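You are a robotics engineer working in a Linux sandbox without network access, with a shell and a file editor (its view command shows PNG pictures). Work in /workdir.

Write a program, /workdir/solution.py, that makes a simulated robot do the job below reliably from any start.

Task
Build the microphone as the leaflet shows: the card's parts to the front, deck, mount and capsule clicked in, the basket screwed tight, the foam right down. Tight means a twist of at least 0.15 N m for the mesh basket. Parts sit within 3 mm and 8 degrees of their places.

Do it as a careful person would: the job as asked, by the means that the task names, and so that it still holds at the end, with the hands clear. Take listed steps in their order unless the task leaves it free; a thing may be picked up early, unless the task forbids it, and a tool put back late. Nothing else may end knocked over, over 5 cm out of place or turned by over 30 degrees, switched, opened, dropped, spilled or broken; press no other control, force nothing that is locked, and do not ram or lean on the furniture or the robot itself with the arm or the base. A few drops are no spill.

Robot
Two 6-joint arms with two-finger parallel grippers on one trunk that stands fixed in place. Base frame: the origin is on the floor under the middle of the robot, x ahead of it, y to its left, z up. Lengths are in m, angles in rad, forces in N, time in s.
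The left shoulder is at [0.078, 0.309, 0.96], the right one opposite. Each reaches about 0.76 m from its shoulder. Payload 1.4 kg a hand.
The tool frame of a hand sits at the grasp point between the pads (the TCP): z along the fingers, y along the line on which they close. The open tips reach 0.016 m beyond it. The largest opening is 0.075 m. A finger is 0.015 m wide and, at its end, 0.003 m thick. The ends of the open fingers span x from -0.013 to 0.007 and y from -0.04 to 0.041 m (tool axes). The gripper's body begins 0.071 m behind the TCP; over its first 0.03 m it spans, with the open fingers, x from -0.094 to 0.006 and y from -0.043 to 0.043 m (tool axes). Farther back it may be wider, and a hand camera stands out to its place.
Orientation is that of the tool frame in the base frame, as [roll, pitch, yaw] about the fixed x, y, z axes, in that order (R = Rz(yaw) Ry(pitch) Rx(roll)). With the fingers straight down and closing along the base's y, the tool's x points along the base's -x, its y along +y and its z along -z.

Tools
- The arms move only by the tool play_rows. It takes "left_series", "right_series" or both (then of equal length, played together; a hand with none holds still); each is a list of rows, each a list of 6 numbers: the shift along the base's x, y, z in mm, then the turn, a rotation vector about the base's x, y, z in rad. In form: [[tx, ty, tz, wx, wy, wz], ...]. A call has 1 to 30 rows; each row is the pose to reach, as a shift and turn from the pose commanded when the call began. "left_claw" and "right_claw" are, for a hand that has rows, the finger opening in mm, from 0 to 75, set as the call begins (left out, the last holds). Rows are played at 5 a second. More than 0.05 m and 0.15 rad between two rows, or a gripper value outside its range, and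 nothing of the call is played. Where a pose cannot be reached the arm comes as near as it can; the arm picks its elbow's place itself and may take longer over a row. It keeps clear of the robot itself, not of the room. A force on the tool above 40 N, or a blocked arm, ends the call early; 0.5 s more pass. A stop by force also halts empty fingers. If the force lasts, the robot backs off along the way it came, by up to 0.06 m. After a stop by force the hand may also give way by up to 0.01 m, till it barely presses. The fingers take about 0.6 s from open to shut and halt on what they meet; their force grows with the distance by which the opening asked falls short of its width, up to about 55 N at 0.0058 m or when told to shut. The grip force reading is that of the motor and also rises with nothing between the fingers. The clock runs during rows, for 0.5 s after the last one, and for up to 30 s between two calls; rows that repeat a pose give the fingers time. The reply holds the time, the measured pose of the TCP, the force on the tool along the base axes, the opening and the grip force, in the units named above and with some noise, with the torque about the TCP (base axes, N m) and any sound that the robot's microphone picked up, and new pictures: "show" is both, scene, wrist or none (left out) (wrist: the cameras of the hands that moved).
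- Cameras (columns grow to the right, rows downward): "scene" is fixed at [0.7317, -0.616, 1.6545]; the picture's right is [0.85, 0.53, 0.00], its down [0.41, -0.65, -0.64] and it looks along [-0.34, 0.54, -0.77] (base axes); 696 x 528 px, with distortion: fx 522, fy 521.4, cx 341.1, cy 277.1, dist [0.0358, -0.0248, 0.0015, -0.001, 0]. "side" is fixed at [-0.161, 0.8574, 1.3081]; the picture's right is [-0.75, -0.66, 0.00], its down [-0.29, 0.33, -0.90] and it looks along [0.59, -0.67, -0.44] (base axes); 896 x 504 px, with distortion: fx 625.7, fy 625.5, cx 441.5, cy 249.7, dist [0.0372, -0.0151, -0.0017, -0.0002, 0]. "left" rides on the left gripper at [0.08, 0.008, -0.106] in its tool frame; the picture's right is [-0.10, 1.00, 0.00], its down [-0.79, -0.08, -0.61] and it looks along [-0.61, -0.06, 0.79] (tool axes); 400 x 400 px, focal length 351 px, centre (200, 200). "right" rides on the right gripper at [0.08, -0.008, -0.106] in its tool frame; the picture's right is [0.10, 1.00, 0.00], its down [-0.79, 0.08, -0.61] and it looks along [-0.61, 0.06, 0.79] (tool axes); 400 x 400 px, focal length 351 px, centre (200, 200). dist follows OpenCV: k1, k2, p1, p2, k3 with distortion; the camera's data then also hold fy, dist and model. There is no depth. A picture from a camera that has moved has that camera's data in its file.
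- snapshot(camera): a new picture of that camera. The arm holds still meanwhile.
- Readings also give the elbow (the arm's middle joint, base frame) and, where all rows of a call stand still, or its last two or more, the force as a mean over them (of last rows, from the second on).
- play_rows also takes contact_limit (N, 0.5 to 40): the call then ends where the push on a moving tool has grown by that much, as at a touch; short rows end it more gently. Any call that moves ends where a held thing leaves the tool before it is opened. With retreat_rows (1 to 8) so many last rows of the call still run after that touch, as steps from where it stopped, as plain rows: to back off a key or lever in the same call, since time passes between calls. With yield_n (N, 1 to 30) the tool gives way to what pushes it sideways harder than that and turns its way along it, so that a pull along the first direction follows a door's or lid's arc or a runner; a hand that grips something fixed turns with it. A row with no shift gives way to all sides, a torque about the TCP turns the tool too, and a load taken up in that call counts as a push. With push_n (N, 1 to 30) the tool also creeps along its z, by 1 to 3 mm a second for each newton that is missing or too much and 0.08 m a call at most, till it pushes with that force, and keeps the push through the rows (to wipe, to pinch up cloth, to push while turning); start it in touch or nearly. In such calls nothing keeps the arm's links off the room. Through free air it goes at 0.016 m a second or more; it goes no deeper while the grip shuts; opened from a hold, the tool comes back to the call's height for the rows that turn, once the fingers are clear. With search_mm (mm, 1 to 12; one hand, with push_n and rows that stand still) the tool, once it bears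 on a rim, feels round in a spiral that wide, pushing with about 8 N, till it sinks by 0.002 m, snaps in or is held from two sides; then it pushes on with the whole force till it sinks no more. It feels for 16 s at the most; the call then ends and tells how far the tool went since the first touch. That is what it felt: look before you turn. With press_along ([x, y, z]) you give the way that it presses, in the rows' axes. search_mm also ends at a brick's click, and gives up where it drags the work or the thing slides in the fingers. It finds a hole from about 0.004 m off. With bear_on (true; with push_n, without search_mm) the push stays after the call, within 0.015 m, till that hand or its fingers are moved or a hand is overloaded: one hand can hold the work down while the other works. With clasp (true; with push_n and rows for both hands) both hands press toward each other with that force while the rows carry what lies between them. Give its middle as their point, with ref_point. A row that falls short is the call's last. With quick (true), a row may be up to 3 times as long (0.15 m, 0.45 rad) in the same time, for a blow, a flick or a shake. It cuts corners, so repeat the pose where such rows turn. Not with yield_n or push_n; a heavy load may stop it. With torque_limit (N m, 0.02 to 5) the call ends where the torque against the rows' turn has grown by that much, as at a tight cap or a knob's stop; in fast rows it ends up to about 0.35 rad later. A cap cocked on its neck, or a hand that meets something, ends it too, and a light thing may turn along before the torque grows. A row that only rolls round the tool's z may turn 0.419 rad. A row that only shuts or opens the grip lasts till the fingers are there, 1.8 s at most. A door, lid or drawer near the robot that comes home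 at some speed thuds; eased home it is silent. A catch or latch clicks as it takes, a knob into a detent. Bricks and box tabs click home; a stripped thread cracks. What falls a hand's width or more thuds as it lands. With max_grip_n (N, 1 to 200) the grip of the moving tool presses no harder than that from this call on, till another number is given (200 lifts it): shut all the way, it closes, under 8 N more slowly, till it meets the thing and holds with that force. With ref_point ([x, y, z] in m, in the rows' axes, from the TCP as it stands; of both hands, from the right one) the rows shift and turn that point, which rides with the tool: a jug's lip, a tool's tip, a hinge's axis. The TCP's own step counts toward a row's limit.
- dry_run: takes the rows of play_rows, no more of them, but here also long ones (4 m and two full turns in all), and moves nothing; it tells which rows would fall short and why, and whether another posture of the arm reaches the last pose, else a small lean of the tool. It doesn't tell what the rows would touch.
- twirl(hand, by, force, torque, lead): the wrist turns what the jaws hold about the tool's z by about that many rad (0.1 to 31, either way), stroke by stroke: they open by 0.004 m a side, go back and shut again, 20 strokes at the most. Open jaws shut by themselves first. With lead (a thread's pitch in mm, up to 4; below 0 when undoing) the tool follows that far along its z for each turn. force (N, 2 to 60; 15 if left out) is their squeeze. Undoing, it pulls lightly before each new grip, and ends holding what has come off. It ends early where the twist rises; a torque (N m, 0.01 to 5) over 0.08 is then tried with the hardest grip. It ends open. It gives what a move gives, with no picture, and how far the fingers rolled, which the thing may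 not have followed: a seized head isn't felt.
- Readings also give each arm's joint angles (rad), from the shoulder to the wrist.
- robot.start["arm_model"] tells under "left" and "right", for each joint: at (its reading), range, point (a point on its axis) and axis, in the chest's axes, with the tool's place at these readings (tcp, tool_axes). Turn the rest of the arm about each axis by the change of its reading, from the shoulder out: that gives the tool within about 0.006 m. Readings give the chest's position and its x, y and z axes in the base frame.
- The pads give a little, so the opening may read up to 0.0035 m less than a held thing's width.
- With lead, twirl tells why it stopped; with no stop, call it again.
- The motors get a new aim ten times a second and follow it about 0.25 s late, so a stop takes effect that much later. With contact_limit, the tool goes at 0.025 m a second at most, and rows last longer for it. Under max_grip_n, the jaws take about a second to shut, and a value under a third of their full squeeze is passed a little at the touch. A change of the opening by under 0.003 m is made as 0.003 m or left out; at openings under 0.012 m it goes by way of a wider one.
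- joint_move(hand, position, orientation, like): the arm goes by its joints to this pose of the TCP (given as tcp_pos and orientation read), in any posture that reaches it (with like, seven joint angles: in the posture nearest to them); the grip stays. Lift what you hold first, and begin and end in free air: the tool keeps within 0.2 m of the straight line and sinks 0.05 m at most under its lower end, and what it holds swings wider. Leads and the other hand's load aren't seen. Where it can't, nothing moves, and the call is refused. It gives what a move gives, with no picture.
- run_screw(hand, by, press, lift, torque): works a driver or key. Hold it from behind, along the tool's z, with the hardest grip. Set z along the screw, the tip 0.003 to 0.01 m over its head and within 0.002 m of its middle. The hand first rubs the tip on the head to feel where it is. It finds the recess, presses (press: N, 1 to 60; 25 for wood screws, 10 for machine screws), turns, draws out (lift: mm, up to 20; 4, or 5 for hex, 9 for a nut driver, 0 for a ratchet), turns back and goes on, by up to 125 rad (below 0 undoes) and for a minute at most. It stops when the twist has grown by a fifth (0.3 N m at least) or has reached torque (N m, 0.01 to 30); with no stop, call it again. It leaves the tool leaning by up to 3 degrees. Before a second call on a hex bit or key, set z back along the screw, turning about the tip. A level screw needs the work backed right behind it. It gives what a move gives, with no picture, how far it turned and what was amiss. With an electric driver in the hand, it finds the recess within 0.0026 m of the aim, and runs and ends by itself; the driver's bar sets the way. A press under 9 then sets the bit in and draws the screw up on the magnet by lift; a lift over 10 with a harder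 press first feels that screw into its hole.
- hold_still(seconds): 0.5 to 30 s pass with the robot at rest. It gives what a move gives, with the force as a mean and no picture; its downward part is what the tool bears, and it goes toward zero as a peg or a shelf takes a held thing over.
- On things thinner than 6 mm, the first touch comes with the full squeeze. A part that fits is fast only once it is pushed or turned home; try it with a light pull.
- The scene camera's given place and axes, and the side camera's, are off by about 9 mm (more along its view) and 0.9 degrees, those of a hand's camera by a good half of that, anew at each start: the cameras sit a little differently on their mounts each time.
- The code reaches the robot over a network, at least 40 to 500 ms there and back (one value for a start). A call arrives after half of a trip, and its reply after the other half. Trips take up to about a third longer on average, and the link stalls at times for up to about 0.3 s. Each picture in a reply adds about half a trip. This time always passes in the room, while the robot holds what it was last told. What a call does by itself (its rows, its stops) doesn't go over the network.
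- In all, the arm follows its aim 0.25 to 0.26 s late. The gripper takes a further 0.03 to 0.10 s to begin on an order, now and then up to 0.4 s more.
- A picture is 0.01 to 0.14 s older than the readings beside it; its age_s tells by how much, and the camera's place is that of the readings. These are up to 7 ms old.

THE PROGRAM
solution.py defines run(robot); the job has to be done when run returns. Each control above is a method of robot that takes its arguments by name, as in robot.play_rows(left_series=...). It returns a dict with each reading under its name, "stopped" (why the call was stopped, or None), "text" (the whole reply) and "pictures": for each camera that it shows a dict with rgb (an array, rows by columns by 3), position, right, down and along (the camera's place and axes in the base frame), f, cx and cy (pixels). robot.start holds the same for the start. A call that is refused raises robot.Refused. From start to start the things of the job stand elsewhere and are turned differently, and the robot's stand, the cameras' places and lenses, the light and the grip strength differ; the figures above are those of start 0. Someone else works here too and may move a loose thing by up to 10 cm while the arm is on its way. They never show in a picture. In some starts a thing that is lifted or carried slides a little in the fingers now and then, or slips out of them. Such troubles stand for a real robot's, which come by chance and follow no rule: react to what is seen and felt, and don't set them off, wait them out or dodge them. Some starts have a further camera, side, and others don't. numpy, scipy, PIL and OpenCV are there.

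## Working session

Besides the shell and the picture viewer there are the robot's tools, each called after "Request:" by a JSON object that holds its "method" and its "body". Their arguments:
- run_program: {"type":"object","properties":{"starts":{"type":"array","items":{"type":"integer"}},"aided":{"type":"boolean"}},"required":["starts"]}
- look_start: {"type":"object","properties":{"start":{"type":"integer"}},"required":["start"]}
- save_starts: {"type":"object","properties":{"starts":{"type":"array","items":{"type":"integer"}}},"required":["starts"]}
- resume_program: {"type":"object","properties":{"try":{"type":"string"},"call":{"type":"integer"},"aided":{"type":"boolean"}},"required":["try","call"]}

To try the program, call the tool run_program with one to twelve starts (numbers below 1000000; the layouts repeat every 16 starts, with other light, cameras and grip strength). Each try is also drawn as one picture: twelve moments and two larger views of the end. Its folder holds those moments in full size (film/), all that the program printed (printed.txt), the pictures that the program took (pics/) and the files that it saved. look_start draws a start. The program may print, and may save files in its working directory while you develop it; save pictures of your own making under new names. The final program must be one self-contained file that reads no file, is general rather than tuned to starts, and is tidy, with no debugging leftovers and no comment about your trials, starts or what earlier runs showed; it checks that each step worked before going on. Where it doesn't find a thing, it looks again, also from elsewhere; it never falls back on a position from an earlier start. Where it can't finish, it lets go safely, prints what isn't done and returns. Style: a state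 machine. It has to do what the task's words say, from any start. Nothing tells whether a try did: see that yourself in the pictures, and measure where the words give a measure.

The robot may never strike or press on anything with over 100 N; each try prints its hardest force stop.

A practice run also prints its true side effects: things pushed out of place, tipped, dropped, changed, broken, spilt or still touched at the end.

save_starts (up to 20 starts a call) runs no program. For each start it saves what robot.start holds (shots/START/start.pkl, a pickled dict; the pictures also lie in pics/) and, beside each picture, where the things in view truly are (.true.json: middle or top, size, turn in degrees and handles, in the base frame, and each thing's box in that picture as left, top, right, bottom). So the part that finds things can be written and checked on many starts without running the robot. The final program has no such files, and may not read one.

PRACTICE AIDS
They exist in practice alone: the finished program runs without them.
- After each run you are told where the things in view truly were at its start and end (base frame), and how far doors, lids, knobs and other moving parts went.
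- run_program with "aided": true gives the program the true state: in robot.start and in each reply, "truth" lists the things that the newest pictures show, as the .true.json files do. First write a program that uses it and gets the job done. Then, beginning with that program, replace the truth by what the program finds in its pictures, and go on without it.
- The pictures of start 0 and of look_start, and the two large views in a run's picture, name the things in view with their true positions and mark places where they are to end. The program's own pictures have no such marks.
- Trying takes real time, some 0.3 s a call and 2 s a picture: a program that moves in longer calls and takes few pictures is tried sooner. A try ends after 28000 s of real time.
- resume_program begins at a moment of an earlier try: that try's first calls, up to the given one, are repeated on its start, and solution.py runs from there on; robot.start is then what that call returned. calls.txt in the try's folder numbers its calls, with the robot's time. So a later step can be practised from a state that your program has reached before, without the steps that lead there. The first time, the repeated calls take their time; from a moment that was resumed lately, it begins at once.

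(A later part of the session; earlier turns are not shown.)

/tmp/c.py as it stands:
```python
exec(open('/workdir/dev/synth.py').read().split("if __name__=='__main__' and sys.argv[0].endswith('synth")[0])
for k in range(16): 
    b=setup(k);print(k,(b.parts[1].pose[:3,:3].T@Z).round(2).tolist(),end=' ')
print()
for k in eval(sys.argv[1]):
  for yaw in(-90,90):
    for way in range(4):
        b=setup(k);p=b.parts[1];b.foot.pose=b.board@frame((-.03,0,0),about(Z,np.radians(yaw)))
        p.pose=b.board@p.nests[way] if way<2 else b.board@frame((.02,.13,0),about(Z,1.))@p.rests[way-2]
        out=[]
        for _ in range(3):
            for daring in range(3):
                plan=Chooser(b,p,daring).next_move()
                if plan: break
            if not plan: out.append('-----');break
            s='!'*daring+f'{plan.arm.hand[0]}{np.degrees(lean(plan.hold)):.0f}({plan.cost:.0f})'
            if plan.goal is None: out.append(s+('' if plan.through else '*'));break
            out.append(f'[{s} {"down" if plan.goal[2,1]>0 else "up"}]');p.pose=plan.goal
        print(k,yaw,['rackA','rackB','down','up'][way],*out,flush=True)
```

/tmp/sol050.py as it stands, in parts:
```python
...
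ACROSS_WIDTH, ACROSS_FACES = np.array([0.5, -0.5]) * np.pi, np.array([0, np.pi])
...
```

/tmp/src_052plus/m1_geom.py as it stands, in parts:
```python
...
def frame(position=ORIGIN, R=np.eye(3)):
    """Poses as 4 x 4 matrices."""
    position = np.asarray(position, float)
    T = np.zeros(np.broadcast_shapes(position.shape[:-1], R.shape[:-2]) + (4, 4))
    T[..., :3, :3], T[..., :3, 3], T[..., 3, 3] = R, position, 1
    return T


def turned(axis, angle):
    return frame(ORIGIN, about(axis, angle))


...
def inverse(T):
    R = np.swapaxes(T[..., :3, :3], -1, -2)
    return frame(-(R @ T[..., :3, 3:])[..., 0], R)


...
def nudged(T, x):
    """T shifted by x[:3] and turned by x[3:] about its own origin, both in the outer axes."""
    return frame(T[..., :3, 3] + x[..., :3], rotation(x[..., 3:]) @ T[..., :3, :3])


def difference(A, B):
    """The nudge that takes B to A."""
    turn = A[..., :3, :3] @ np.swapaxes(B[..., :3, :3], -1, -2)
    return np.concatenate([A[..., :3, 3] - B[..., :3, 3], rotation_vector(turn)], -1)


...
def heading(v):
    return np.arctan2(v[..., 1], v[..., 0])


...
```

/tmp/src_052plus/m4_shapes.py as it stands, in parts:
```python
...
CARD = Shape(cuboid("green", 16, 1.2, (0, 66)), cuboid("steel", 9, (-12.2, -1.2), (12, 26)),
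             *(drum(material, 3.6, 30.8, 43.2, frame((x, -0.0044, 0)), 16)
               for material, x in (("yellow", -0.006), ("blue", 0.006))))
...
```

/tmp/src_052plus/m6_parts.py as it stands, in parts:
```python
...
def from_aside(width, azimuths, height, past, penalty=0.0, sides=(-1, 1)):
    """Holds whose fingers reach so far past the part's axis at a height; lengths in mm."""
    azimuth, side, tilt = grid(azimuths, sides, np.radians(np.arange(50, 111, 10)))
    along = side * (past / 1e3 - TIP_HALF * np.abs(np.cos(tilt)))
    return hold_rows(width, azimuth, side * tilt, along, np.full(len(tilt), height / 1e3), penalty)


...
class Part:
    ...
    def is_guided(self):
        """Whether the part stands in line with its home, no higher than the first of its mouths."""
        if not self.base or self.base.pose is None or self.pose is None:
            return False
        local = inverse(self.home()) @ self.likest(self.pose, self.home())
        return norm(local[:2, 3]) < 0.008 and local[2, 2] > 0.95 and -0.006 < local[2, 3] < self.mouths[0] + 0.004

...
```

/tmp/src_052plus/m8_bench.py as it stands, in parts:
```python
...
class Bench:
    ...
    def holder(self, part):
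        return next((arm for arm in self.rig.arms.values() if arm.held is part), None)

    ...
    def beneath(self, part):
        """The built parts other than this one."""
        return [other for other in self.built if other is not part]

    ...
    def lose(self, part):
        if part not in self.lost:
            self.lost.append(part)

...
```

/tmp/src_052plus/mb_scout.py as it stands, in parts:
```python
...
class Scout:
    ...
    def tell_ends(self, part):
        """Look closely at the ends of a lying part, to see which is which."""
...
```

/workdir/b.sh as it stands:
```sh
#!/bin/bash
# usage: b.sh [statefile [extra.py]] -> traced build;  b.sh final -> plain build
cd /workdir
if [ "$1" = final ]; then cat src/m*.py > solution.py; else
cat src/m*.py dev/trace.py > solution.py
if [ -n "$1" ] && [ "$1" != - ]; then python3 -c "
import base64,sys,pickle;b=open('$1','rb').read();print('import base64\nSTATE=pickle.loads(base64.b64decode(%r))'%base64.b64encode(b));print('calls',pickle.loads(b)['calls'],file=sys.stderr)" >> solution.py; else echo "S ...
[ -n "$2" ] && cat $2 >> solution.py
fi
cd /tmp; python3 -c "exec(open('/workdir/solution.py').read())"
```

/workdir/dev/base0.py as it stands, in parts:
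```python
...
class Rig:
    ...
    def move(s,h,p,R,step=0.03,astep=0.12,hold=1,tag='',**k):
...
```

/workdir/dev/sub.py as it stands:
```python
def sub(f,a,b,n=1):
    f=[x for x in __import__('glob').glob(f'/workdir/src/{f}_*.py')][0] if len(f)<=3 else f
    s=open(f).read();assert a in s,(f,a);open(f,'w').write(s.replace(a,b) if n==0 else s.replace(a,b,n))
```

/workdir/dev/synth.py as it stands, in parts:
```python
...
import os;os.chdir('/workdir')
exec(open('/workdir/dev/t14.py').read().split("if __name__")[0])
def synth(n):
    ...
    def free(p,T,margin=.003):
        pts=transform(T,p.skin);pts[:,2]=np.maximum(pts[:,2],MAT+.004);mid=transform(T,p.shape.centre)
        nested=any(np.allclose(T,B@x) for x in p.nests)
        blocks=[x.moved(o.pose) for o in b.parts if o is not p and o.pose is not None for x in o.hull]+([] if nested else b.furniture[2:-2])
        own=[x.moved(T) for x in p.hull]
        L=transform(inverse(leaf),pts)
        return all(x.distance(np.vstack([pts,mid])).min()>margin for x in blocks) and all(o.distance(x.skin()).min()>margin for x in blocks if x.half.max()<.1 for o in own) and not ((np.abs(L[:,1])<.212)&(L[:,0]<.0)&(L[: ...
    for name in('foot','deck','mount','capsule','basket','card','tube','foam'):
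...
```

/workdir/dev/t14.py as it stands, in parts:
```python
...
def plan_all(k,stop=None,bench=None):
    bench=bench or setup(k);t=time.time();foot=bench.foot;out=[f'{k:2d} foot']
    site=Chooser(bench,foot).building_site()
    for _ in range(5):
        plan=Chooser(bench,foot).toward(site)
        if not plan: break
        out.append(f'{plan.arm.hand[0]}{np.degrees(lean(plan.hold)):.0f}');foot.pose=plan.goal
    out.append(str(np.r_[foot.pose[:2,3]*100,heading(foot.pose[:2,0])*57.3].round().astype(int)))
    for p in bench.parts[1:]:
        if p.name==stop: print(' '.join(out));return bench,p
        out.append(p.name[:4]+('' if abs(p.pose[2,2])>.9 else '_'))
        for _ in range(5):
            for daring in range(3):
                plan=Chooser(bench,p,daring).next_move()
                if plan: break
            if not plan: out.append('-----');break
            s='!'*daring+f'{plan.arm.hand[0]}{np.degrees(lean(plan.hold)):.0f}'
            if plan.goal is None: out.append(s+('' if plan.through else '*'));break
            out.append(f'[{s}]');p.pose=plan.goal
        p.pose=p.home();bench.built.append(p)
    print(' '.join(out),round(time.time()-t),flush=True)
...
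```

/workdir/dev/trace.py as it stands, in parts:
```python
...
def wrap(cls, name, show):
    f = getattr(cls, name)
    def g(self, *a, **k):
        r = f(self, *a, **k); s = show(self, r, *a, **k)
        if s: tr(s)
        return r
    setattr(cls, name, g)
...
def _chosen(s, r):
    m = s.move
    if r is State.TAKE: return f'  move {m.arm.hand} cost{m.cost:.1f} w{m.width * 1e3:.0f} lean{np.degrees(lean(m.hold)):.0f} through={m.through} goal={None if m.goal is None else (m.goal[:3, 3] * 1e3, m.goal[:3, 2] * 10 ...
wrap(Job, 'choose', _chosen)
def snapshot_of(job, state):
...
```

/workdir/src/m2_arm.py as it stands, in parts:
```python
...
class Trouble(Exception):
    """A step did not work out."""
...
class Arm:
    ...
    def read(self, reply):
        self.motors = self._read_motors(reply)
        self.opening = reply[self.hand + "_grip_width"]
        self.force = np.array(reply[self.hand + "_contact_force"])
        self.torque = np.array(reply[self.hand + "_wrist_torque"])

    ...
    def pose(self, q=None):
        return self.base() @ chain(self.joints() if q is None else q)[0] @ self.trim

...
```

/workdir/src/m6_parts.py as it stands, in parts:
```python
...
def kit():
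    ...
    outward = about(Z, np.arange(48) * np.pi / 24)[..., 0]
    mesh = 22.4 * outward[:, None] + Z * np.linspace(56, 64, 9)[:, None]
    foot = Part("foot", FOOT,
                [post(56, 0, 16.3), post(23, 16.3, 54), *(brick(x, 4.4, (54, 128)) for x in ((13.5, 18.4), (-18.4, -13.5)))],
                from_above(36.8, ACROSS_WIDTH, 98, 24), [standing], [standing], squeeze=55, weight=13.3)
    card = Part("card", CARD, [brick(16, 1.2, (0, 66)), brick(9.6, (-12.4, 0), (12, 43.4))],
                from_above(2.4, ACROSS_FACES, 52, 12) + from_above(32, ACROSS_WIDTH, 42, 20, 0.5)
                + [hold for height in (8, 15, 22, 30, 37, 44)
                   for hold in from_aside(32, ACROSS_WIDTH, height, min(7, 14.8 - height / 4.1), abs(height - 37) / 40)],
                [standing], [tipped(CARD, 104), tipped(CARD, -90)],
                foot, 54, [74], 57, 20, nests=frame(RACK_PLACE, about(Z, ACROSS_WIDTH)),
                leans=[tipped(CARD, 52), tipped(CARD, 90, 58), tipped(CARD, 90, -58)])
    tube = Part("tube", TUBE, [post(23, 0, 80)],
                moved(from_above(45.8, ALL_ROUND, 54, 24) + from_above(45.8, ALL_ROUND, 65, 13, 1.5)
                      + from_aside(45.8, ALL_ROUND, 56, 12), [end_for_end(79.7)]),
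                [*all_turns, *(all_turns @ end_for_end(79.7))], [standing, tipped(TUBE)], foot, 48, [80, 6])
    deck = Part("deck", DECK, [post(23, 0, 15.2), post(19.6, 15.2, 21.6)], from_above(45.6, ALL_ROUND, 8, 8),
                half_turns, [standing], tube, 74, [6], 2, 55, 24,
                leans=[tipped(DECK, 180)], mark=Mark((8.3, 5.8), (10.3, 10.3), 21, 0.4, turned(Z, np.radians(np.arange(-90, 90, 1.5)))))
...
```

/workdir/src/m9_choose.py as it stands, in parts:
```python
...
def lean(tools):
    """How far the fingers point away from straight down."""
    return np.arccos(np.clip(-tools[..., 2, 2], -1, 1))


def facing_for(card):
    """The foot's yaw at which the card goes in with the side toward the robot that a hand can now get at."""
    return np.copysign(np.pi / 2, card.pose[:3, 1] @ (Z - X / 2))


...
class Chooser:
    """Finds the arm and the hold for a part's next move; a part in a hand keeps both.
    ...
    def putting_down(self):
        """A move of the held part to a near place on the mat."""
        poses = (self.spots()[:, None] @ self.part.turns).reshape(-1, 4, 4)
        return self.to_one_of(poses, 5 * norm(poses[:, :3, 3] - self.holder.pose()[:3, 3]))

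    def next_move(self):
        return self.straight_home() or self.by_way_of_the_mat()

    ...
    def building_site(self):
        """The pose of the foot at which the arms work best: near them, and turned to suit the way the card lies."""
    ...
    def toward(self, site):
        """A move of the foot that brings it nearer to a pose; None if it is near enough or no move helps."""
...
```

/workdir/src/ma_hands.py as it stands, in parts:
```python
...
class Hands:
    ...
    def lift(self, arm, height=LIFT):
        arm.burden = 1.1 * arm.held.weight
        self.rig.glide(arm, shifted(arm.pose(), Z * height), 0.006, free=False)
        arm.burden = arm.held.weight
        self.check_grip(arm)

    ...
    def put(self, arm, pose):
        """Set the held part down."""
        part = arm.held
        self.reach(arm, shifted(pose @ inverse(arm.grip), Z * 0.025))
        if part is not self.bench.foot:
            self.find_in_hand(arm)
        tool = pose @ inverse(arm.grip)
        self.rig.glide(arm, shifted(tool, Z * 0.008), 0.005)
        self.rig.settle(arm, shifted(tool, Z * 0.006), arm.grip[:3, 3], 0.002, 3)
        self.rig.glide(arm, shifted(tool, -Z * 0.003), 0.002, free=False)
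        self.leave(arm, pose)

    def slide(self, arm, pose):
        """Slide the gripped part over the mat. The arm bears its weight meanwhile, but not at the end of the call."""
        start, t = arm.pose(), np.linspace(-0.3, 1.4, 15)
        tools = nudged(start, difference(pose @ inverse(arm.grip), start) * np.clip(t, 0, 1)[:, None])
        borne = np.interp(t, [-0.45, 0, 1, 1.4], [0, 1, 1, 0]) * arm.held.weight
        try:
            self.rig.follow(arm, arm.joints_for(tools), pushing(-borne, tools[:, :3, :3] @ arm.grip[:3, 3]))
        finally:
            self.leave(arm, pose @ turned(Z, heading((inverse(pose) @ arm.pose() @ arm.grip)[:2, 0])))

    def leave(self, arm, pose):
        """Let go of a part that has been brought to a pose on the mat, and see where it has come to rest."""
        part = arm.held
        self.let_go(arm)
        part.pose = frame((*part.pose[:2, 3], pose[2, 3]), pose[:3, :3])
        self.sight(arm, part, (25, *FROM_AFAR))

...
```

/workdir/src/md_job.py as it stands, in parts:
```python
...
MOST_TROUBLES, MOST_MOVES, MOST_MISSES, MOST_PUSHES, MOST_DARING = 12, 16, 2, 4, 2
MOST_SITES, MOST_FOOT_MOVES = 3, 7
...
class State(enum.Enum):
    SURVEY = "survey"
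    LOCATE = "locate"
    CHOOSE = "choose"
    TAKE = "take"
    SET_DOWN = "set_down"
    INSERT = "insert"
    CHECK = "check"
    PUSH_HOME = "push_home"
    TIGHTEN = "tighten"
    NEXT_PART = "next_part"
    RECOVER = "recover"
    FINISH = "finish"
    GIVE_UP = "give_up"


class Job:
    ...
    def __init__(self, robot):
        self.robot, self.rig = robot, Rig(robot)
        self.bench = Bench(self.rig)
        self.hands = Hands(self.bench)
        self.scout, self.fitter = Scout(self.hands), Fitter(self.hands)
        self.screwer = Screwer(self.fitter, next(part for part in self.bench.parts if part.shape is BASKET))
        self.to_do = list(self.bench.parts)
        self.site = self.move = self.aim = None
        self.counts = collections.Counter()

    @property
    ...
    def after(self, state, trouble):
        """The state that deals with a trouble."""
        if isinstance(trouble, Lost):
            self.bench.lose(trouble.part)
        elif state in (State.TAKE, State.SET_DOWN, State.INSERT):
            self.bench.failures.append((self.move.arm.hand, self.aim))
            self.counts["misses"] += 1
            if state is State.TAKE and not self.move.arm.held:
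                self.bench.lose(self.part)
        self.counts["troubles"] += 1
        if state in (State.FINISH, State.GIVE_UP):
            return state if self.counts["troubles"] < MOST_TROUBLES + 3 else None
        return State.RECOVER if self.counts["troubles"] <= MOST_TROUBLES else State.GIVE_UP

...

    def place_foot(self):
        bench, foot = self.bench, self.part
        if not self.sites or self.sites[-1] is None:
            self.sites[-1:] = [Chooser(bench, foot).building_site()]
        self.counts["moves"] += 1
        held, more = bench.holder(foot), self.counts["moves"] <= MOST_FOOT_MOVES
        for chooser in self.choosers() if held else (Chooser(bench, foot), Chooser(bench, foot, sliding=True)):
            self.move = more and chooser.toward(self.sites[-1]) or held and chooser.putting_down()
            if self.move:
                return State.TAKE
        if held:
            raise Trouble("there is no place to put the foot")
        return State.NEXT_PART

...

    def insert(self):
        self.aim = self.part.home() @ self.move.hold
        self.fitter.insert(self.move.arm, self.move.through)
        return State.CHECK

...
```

```bash
cd /workdir && python3 - <<'E'
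exec(open('dev/sub.py').read())
sub('ma','''            self.leave(arm, pose @ turned(Z, heading((inverse(pose) @ arm.pose() @ arm.grip)[:2, 0])))
''','''            self.leave(arm, pose)
''')
sub('ma','''        part.pose = frame((*part.pose[:2, 3], pose[2, 3]), pose[:3, :3])
''','''        part.pose = nudged(pose, difference(part.pose, pose) * [1, 1, 0, 0, 0, 1])
''')
s=open('src/md_job.py').read()
i,j=s.index('    def place_foot(self):'),s.index('    def insert(self):')
s=s[:i]+'''    def choosers(self):
        """Ever more daring choosers of the part's next move."""
        return (Chooser(self.bench, self.part, daring) for daring in range(MOST_DARING + 1))

    def choose(self):
        part, bench = self.part, self.bench
        held = bench.holder(part)
        if part is bench.foot:
            return State.PLACE_FOOT
        if not held and part.is_guided():
            return State.CHECK
        bench.built = bench.beneath(part)
        if not held and part.shape is CARD and facing_for(part) * heading(self.site[:2, 0]) < 0 and self.sites < MOST_SITES:
            self.to_do.insert(0, bench.foot)
            self.site, self.counts["moves"] = None, 0
            return State.PLACE_FOOT
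        if not held and part.ends and abs(part.pose[2, 2]) < 0.7:
            self.scout.tell_ends(part)
        self.counts["moves"] += 1
        onward = self.counts["moves"] <= MOST_MOVES and not (held and self.counts["misses"] >= MOST_MISSES)
        for chooser in self.choosers():
            self.move = onward and chooser.next_move() or held and chooser.putting_down()
            if self.move:
                return State.TAKE
        if not held:
            bench.lose(part)
        raise Trouble(f"no hand has a way to move the {part.name}")

    def place_foot(self):
        foot, bench = self.part, self.bench
        held = bench.holder(foot)
        if self.site is None:
            self.site, self.sites = Chooser(bench, foot).building_site(), self.sites + 1
        self.counts["moves"] += 1
        onward = self.counts["moves"] <= MOST_FOOT_MOVES
        for chooser in self.choosers() if held else (Chooser(bench, foot), Chooser(bench, foot, sliding=True)):
            self.move = onward and chooser.toward(self.site) or held and chooser.putting_down()
            if self.move:
                return State.TAKE
        if held:
            raise Trouble("there is no place to put the foot")
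        return State.NEXT_PART

    def take(self):
        arm = self.move.arm
        self.aim = self.part.pose @ inverse(self.move.turn) @ self.move.hold
        if arm.held:
            arm.grip = arm.grip @ inverse(self.move.turn)
        else:
            self.hands.take(self.part, self.move)
            self.counts["misses"] = 0
            if self.move.sliding:
                return State.SLIDE
            self.hands.lift(arm)
        return State.INSERT if self.move.goal is None else State.SET_DOWN

    def slide(self):
        self.hands.slide(self.move.arm, self.move.goal)
        return State.CHOOSE

    def set_down(self):
        self.aim = self.move.goal @ self.move.hold
        self.hands.put(self.move.arm, self.move.goal)
        return State.CHOOSE

'''+s[j:]
open('src/md_job.py','w').write(s)
sub('md','''    TAKE = "take"
''','''    PLACE_FOOT = "place_foot"
    TAKE = "take"
    SLIDE = "slide"
''')
sub('md','''        self.site = self.move = self.aim = None
        self.counts = collections.Counter()
''','''        self.site = self.move = self.aim = None
        self.sites, self.counts = 0, collections.Counter()
''')
sub('md','(State.TAKE, State.SET_DOWN, State.INSERT)','(State.TAKE, State.SLIDE, State.SET_DOWN, State.INSERT)')
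sub('m6','''                   for hold in from_aside(32, ACROSS_WIDTH, height, min(7, 14.8 - height / 4.1), abs(height - 37) / 40)],
''','''                   for hold in from_aside(32, ACROSS_WIDTH, height, min(7, 14.8 - height / 4.1), abs(height - 37) / 40)]
                + [hold for side in (-1, 1) for hold in from_aside(19.2, [side * np.pi / 2], 37, -1.6, 6, [side])],
''')
sub('dev/trace.py',"wrap(Job, 'choose', _chosen)","wrap(Job, 'choose', _chosen); wrap(Job, 'place_foot', _chosen)")
sub('dev/trace.py',"through={m.through} goal","through={m.through}{' SLIDING' * m.sliding} goal")
sub('dev/t14.py','''        plan=Chooser(bench,foot).toward(site)
''','''        plan=Chooser(bench,foot).toward(site) or Chooser(bench,foot,sliding=True).toward(site)
''')
sub('dev/t14.py',"out.append(f'{plan.arm.hand[0]}{np.degrees(lean(plan.hold)):.0f}');foot","out.append('~'*plan.sliding+f'{plan.arm.hand[0]}{np.degrees(lean(plan.hold)):.0f}');foot")
sub('dev/synth.py',"and not (np.abs(L[:,1])<.14).any()","and not (np.abs(L[:,1])<(.215 if T[2,2]>.9 else .17)).any()")
E
export OMP_NUM_THREADS=1; (python3 dev/synth.py "[103,117,119,12,5]" > /tmp/s0 2>&1;  python3 /tmp/c.py "[2]" | tail -n 8 >> /tmp/s0) & python3 dev/t14.py "range(16)" > /tmp/s1 2>&1; wait; cat /tmp/s0 /tmp/s1
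```

```text
103 foot l30 ~l40 r20 [48 -9 88] card_ [r100] r70* tube r30 deck l30 moun l50* caps r20 bask_ r90* foam r30 14
117 foot ~l50 r30 [53 -4 89] card_ [r110] r90* tube r30 deck r30 moun r30 caps r30 bask_ [r110] r90* foam r40 29
119 foot ~r50 l20 [ 46   1 -92] card l40* tube l50* deck l20 moun_ [l80] l60* caps l30 bask_ l50* foam r30 15
12 foot ~l50 r20 [ 46 -10 -88] card r20* tube r60* deck l30 moun r20 caps r20 bask_ r60* foam r30 4
 5 foot r40 [ 48  -8 -89] card r30* tube r30 deck l30 moun r30 caps_ [r130] l90* bask r30 foam r30 13
2 -90 rackA [!r60(38) down] [r100(34) down] [r100(35) down]
2 -90 rackB l20(3)
2 -90 down [l110(33) down] [l110(33) down] [l110(33) down]
2 -90 up [l80(29) up] l80(14)*
2 90 rackA l20(3)
2 90 rackB [r50(49) up] [r80(46) up] [r80(46) up]
2 90 down [l110(12) down] l90(9)*
2 90 up [l80(45) up] [l80(45) up] [l80(45) up]
 0 foot r0 r10 [ 45 -13  92] card_ [r70] r70* tube r40 deck l40* moun r30 caps r20 bask_ [r120] l90* foam r30 24
 1 foot l40 r20 [48  0 89] card_ [l110] l90* tube l30 deck l30 moun l30 caps r30 bask_ !!r90* foam r40 75
 2 foot r20 l20 [ 40   0 -90] card l20 tube_ l70* deck l20 moun l20 caps_ r90* bask r30 foam r30 8
 3 foot l20 [ 36  -1 -90] card l20 tube r20 deck l10 moun_ l80* caps_ r90* bask r30 foam r30 10
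 4 foot r0 [ 38 -15 -90] card r10* tube r30 deck r20 moun r10 caps_ r70* bask r20 foam r20 9
 5 foot l40 r30 [46  4 90] card_ l90* tube_ l60* deck l20 moun l20 caps_ r70* bask_ l60* foam r40 4
 6 foot l20 [ 41   1 -89] card l20 tube l20 deck l20 moun l20 caps_ [r105] l90* bask r30 foam r30 26
 7 foot r40 r20 [50 -4 93] card_ l80* tube r30 deck l40* moun_ [l100] l90* caps r30 bask_ [r70] r50* foam r30 28
 8 foot r0 r10 [ 40 -15  89] card_ [r60] r70* tube r40 deck r30 moun r20 caps_ [r67] r60* bask r20 foam r30 16
 9 foot l30 [40 -8 92] card_ [r80] r80* tube l30 deck l20 moun_ l80* caps r20 bask_ r60* foam r30 10
10 foot r20 [45 -8 90] card_ [r70] r70* tube l40 deck l30 moun_ [l70] l70* caps r20 bask r30 foam r30 25
11 foot l20 [45 -1 90] card_ [l110] l80* tube l30 deck l20 moun l30 caps r30 bask r30 foam r30 13
12 foot r30 [ 48 -11  91] card_ [r70] r70* tube l40 deck l40* moun_ l90* caps r20 bask_ [r120] l90* foam r30 21
13 foot l20 [39  0 91] card_ [l100] l80* tube_ l50* deck l20 moun l20 caps r20 bask_ [r110] r80* foam l30 32
14 foot r10 [36 -7 89] card_ [l60] l80* tube r20 deck l20 moun r20 caps r20 bask_ r60* foam r20 13
15 foot l20 [ 42   2 -92] card l20 tube l40 deck l20 moun_ l80* caps_ [r105] r50* bask_ [r110] r80* foam r30 37
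```

```bash
cd /workdir; ./b.sh && echo built; sed -n '/def put(/,/def lay_down/p' src/ma_hands.py; sed -n '/def choosers/,/def insert/p' src/md_job.py; ls dev/*.py | tr '\n' ' '
```

```text
built
    def put(self, arm, pose):
        """Set the held part down."""
        part = arm.held
        self.reach(arm, shifted(pose @ inverse(arm.grip), Z * 0.025))
        if part is not self.bench.foot:
            self.find_in_hand(arm)
        tool = pose @ inverse(arm.grip)
        self.rig.glide(arm, shifted(tool, Z * 0.008), 0.005)
        self.rig.settle(arm, shifted(tool, Z * 0.006), arm.grip[:3, 3], 0.002, 3)
        self.rig.glide(arm, shifted(tool, -Z * 0.003), 0.002, free=False)
        self.leave(arm, pose)

    def slide(self, arm, pose):
        """Slide the gripped part over the mat. The arm bears its weight meanwhile, but not at the end of the call."""
        start, t = arm.pose(), np.linspace(-0.3, 1.4, 15)
        tools = nudged(start, difference(pose @ inverse(arm.grip), start) * np.clip(t, 0, 1)[:, None])
        borne = np.interp(t, [-0.45, 0, 1, 1.4], [0, 1, 1, 0]) * arm.held.weight
        try:
            self.rig.follow(arm, arm.joints_for(tools), pushing(-borne, tools[:, :3, :3] @ arm.grip[:3, 3]))
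        finally:
            self.leave(arm, pose)

    def leave(self, arm, pose):
        """Let go of a part that has been brought to a pose on the mat, and see where it has come to rest."""
        part = arm.held
        self.let_go(arm)
        part.pose = nudged(pose, difference(part.pose, pose) * [1, 1, 0, 0, 0, 1])
        self.sight(arm, part, (25, *FROM_AFAR))

    def lay_down(self, arm):
    def choosers(self):
        """Ever more daring choosers of the part's next move."""
        return (Chooser(self.bench, self.part, daring) for daring in range(MOST_DARING + 1))

    def choose(self):
        part, bench = self.part, self.bench
        held = bench.holder(part)
        if part is bench.foot:
            return State.PLACE_FOOT
        if not held and part.is_guided():
            return State.CHECK
        bench.built = bench.beneath(part)
        if not held and part.shape is CARD and facing_for(part) * heading(self.site[:2, 0]) < 0 and self.sites < MOST_SITES:
            self.to_do.insert(0, bench.foot)
            self.site, self.counts["moves"] = None, 0
            return State.PLACE_FOOT
        if not held and part.ends and abs(part.pose[2, 2]) < 0.7:
            self.scout.tell_ends(part)
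        self.counts["moves"] += 1
        onward = self.counts["moves"] <= MOST_MOVES and not (held and self.counts["misses"] >= MOST_MISSES)
        for chooser in self.choosers():
            self.move = onward and chooser.next_move() or held and chooser.putting_down()
            if self.move:
                return State.TAKE
        if not held:
            bench.lose(part)
        raise Trouble(f"no hand has a way to move the {part.name}")

    def place_foot(self):
        foot, bench = self.part, self.bench
        held = bench.holder(foot)
        if self.site is None:
            self.site, self.sites = Chooser(bench, foot).building_site(), self.sites + 1
        self.counts["moves"] += 1
        onward = self.counts["moves"] <= MOST_FOOT_MOVES
        for chooser in self.choosers() if held else (Chooser(bench, foot), Chooser(bench, foot, sliding=True)):
            self.move = onward and chooser.toward(self.site) or held and chooser.putting_down()
            if self.move:
                return State.TAKE
        if held:
            raise Trouble("there is no place to put the foot")
        return State.NEXT_PART

    def take(self):
        arm = self.move.arm
        self.aim = self.part.pose @ inverse(self.move.turn) @ self.move.hold
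        if arm.held:
            arm.grip = arm.grip @ inverse(self.move.turn)
        else:
            self.hands.take(self.part, self.move)
            self.counts["misses"] = 0
            if self.move.sliding:
                return State.SLIDE
            self.hands.lift(arm)
        return State.INSERT if self.move.goal is None else State.SET_DOWN

    def slide(self):
        self.hands.slide(self.move.arm, self.move.goal)
        return State.CHOOSE

    def set_down(self):
        self.aim = self.move.goal @ self.move.hold
        self.hands.put(self.move.arm, self.move.goal)
        return State.CHOOSE

    def insert(self):
dev/aid.py dev/armview.py dev/bands.py dev/bands2.py dev/base0.py dev/bends.py dev/bias.py dev/body.py dev/body2.py dev/cal0.py dev/calls.py dev/colours.py dev/dims.py dev/e1.py dev/e10.py dev/e11.py dev/e2.py dev/e20.py dev/e3.py dev/e4.py dev/e5.py dev/e6.py dev/e7.py dev/e8.py dev/e9.py dev/ends.py dev/ends2.py dev/fake.py dev/findall.py dev/fing.py dev/fric.py dev/gaps.py dev/give.py dev/give2.py dev/kin0.py dev/leaf.py dev/lines.py dev/log.py dev/mem.py dev/mkcache.py dev/mkcache2.py dev/mkex.py dev/mont.py dev/off.py dev/pics.py dev/reach.py dev/refind.py dev/replay.py dev/show.py dev/stack.py dev/sub.py dev/sum.py dev/synth.py dev/t1.py dev/t10.py dev/t11.py dev/t12.py dev/t13.py dev/t14.py dev/t15.py dev/t16.py dev/t17.py dev/t18.py dev/t19.py dev/t2.py dev/t20.py dev/t21.py dev/t22.py dev/t23.py dev/t24.py dev/t25.py dev/t26.py dev/t27.py dev/t28.py dev/t29.py dev/t3.py dev/t30.py dev/t31.py dev/t32.py dev/t33.py dev/t34.py dev/t4.py dev/t40.py dev/t41.py dev/t42.py dev/t5.py dev/t6.py dev/t60.py dev/t61.py dev/t7.py dev/t8.py dev/t9.py dev/trace.py dev/track.py dev/twist.py dev/x1.py dev/x2.py dev/x_arm.py dev/yaws.py 
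```

```bash
cd /workdir && ls && cat b.sh && wc -l src/*.py
```

```text
b.sh
cache
dev
pics
runs
shots
solution.py
src
src_ctx6
start0
trace.txt
v
#!/bin/bash
# usage: b.sh [statefile [extra.py]] -> traced build;  b.sh final -> plain build
cd /workdir
if [ "$1" = final ]; then cat src/m*.py > solution.py; else
cat src/m*.py dev/trace.py > solution.py
if [ -n "$1" ] && [ "$1" != - ]; then python3 -c "
import base64,sys,pickle;b=open('$1','rb').read();print('import base64\nSTATE=pickle.loads(base64.b64decode(%r))'%base64.b64encode(b));print('calls',pickle.loads(b)['calls'],file=sys.stderr)" >> solution.py; else echo "STATE=None" >> solution.py; fi
[ -n "$2" ] && cat $2 >> solution.py
fi
cd /tmp; python3 -c "exec(open('/workdir/solution.py').read())"
   177 src/m1_geom.py
   238 src/m2_arm.py
   209 src/m3_plan.py
   148 src/m4_shapes.py
   347 src/m5_vision.py
   202 src/m6_parts.py
   300 src/m7_find.py
   245 src/m8_bench.py
   260 src/m9_choose.py
   227 src/ma_hands.py
   150 src/mb_scout.py
   275 src/mc_fitter.py
   210 src/md_job.py
  2988 total
```

```bash
cd /workdir && cat src/md*.py
```

```text
# ----------------------------------------------------------------------------- the job

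MOST_TROUBLES, MOST_MOVES, MOST_MISSES, MOST_PUSHES, MOST_DARING = 12, 16, 2, 4, 2
MOST_SITES, MOST_FOOT_MOVES = 3, 7
SEATED = 0.0022


class State(enum.Enum):
    SURVEY = "survey"
    LOCATE = "locate"
    CHOOSE = "choose"
    PLACE_FOOT = "place_foot"
    TAKE = "take"
    SLIDE = "slide"
    SET_DOWN = "set_down"
    INSERT = "insert"
    CHECK = "check"
    PUSH_HOME = "push_home"
    TIGHTEN = "tighten"
    NEXT_PART = "next_part"
    RECOVER = "recover"
    FINISH = "finish"
    GIVE_UP = "give_up"


class Job:
    """The state machine. Each state is a method that does one step, checks it and returns the next state."""

    def __init__(self, robot):
        self.robot, self.rig = robot, Rig(robot)
        self.bench = Bench(self.rig)
        self.hands = Hands(self.bench)
        self.scout, self.fitter = Scout(self.hands), Fitter(self.hands)
        self.screwer = Screwer(self.fitter, next(part for part in self.bench.parts if part.shape is BASKET))
        self.to_do = list(self.bench.parts)
        self.site = self.move = self.aim = None
        self.sites, self.counts = 0, collections.Counter()

    @property
    def part(self):
        return self.to_do[0]

    def run(self, state=State.SURVEY):
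        while state:
            try:
                state = getattr(self, state.value)()
            except (Trouble, self.robot.Refused) as trouble:
                print(f"{state.value}: {trouble}")
                state = self.after(state, trouble)
        print(self.outcome())

    def outcome(self):
        if self.to_do:
            return "Not done: " + ", ".join(part.name for part in self.to_do) + "."
        if self.bench.open_clips(self.bench.parts[-1]) > 0:
            return "Not done: all parts are on, but a clip has come open."
        return "The microphone is built."

    def after(self, state, trouble):
        """The state that deals with a trouble."""
        if isinstance(trouble, Lost):
            self.bench.lose(trouble.part)
        elif state in (State.TAKE, State.SLIDE, State.SET_DOWN, State.INSERT):
            self.bench.failures.append((self.move.arm.hand, self.aim))
            self.counts["misses"] += 1
            if state is State.TAKE and not self.move.arm.held:
                self.bench.lose(self.part)
        self.counts["troubles"] += 1
        if state in (State.FINISH, State.GIVE_UP):
            return state if self.counts["troubles"] < MOST_TROUBLES + 3 else None
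        return State.RECOVER if self.counts["troubles"] <= MOST_TROUBLES else State.GIVE_UP

    def survey(self):
        for arm in self.rig.arms.values():
            self.rig.synchronise(arm)
        self.bench.lost = self.scout.survey()
        return State.LOCATE

    def locate(self):
        for part in list(self.bench.lost):
            self.scout.locate(part)
            self.bench.lost.remove(part)
        return State.CHOOSE

    def choosers(self):
        """Ever more daring choosers of the part's next move."""
        return (Chooser(self.bench, self.part, daring) for daring in range(MOST_DARING + 1))

    def choose(self):
        part, bench = self.part, self.bench
        held = bench.holder(part)
        if part is bench.foot:
            return State.PLACE_FOOT
        if not held and part.is_guided():
            return State.CHECK
        bench.built = bench.beneath(part)
        if not held and part.shape is CARD and facing_for(part) * heading(self.site[:2, 0]) < 0 and self.sites < MOST_SITES:
            self.to_do.insert(0, bench.foot)
            self.site, self.counts["moves"] = None, 0
            return State.PLACE_FOOT
        if not held and part.ends and abs(part.pose[2, 2]) < 0.7:
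            self.scout.tell_ends(part)
        self.counts["moves"] += 1
        onward = self.counts["moves"] <= MOST_MOVES and not (held and self.counts["misses"] >= MOST_MISSES)
        for chooser in self.choosers():
            self.move = onward and chooser.next_move() or held and chooser.putting_down()
            if self.move:
                return State.TAKE
        if not held:
            bench.lose(part)
        raise Trouble(f"no hand has a way to move the {part.name}")

    def place_foot(self):
        foot, bench = self.part, self.bench
        held = bench.holder(foot)
        if self.site is None:
            self.site, self.sites = Chooser(bench, foot).building_site(), self.sites + 1
        self.counts["moves"] += 1
        onward = self.counts["moves"] <= MOST_FOOT_MOVES
        for chooser in self.choosers() if held else (Chooser(bench, foot), Chooser(bench, foot, sliding=True)):
            self.move = onward and chooser.toward(self.site) or held and chooser.putting_down()
            if self.move:
                return State.TAKE
        if held:
            raise Trouble("there is no place to put the foot")
        return State.NEXT_PART

    def take(self):
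        arm = self.move.arm
        self.aim = self.part.pose @ inverse(self.move.turn) @ self.move.hold
        if arm.held:
            arm.grip = arm.grip @ inverse(self.move.turn)
        else:
            self.hands.take(self.part, self.move)
            self.counts["misses"] = 0
            if self.move.sliding:
                return State.SLIDE
            self.hands.lift(arm)
        return State.INSERT if self.move.goal is None else State.SET_DOWN

    def slide(self):
        self.hands.slide(self.move.arm, self.move.goal)
        return State.CHOOSE

    def set_down(self):
        self.aim = self.move.goal @ self.move.hold
        self.hands.put(self.move.arm, self.move.goal)
        return State.CHOOSE

    def insert(self):
        self.aim = self.part.home() @ self.move.hold
        self.fitter.insert(self.move.arm, self.move.through)
        return State.CHECK

    def check(self):
        part = self.part
        self.fitter.measure(part, self.scout.face(part))
        if part not in self.bench.built:
            self.bench.built.append(part)
        clipped = self.bench.open_clips(part) <= 0
        if part.shape is BASKET and not (self.counts["tight"] and clipped):
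            return State.TIGHTEN if part.rise() < part.engaged + SEATED else State.PUSH_HOME
        return State.NEXT_PART if part.rise() < SEATED and (clipped or not part.click) else State.PUSH_HOME

    def push_home(self):
        part = self.part
        self.counts["pushes"] += 1
        if self.counts["pushes"] > MOST_PUSHES:
            return State.GIVE_UP
        move = Chooser(self.bench, part).straight_home(part.turns[:1]) if part.squeeze else None
        if move:
            self.hands.take(part, move)
            self.fitter.push_home(move.arm)
            self.hands.let_go(move.arm)
        else:
            self.fitter.tamp(part)
        return State.CHECK

    def tighten(self):
        self.screwer.tighten()
        self.counts["tight"] = 1
        return State.CHECK

    def next_part(self):
        self.to_do.pop(0)
        self.counts.clear()
        self.bench.failures.clear()
        return State.CHOOSE if self.to_do else State.FINISH

    def recover(self):
        for arm in self.rig.arms.values():
            self.hands.come_clear(arm)
        return State.SURVEY if self.bench.foot.pose is None else State.LOCATE

    def finish(self):
        for arm in self.rig.arms.values():
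            self.hands.park(arm)

    def give_up(self):
        for arm in self.rig.arms.values():
            self.hands.come_clear(arm)
            if arm.held:
                self.hands.lay_down(arm)
        return State.FINISH


def run(robot):
    Job(robot).run()
```

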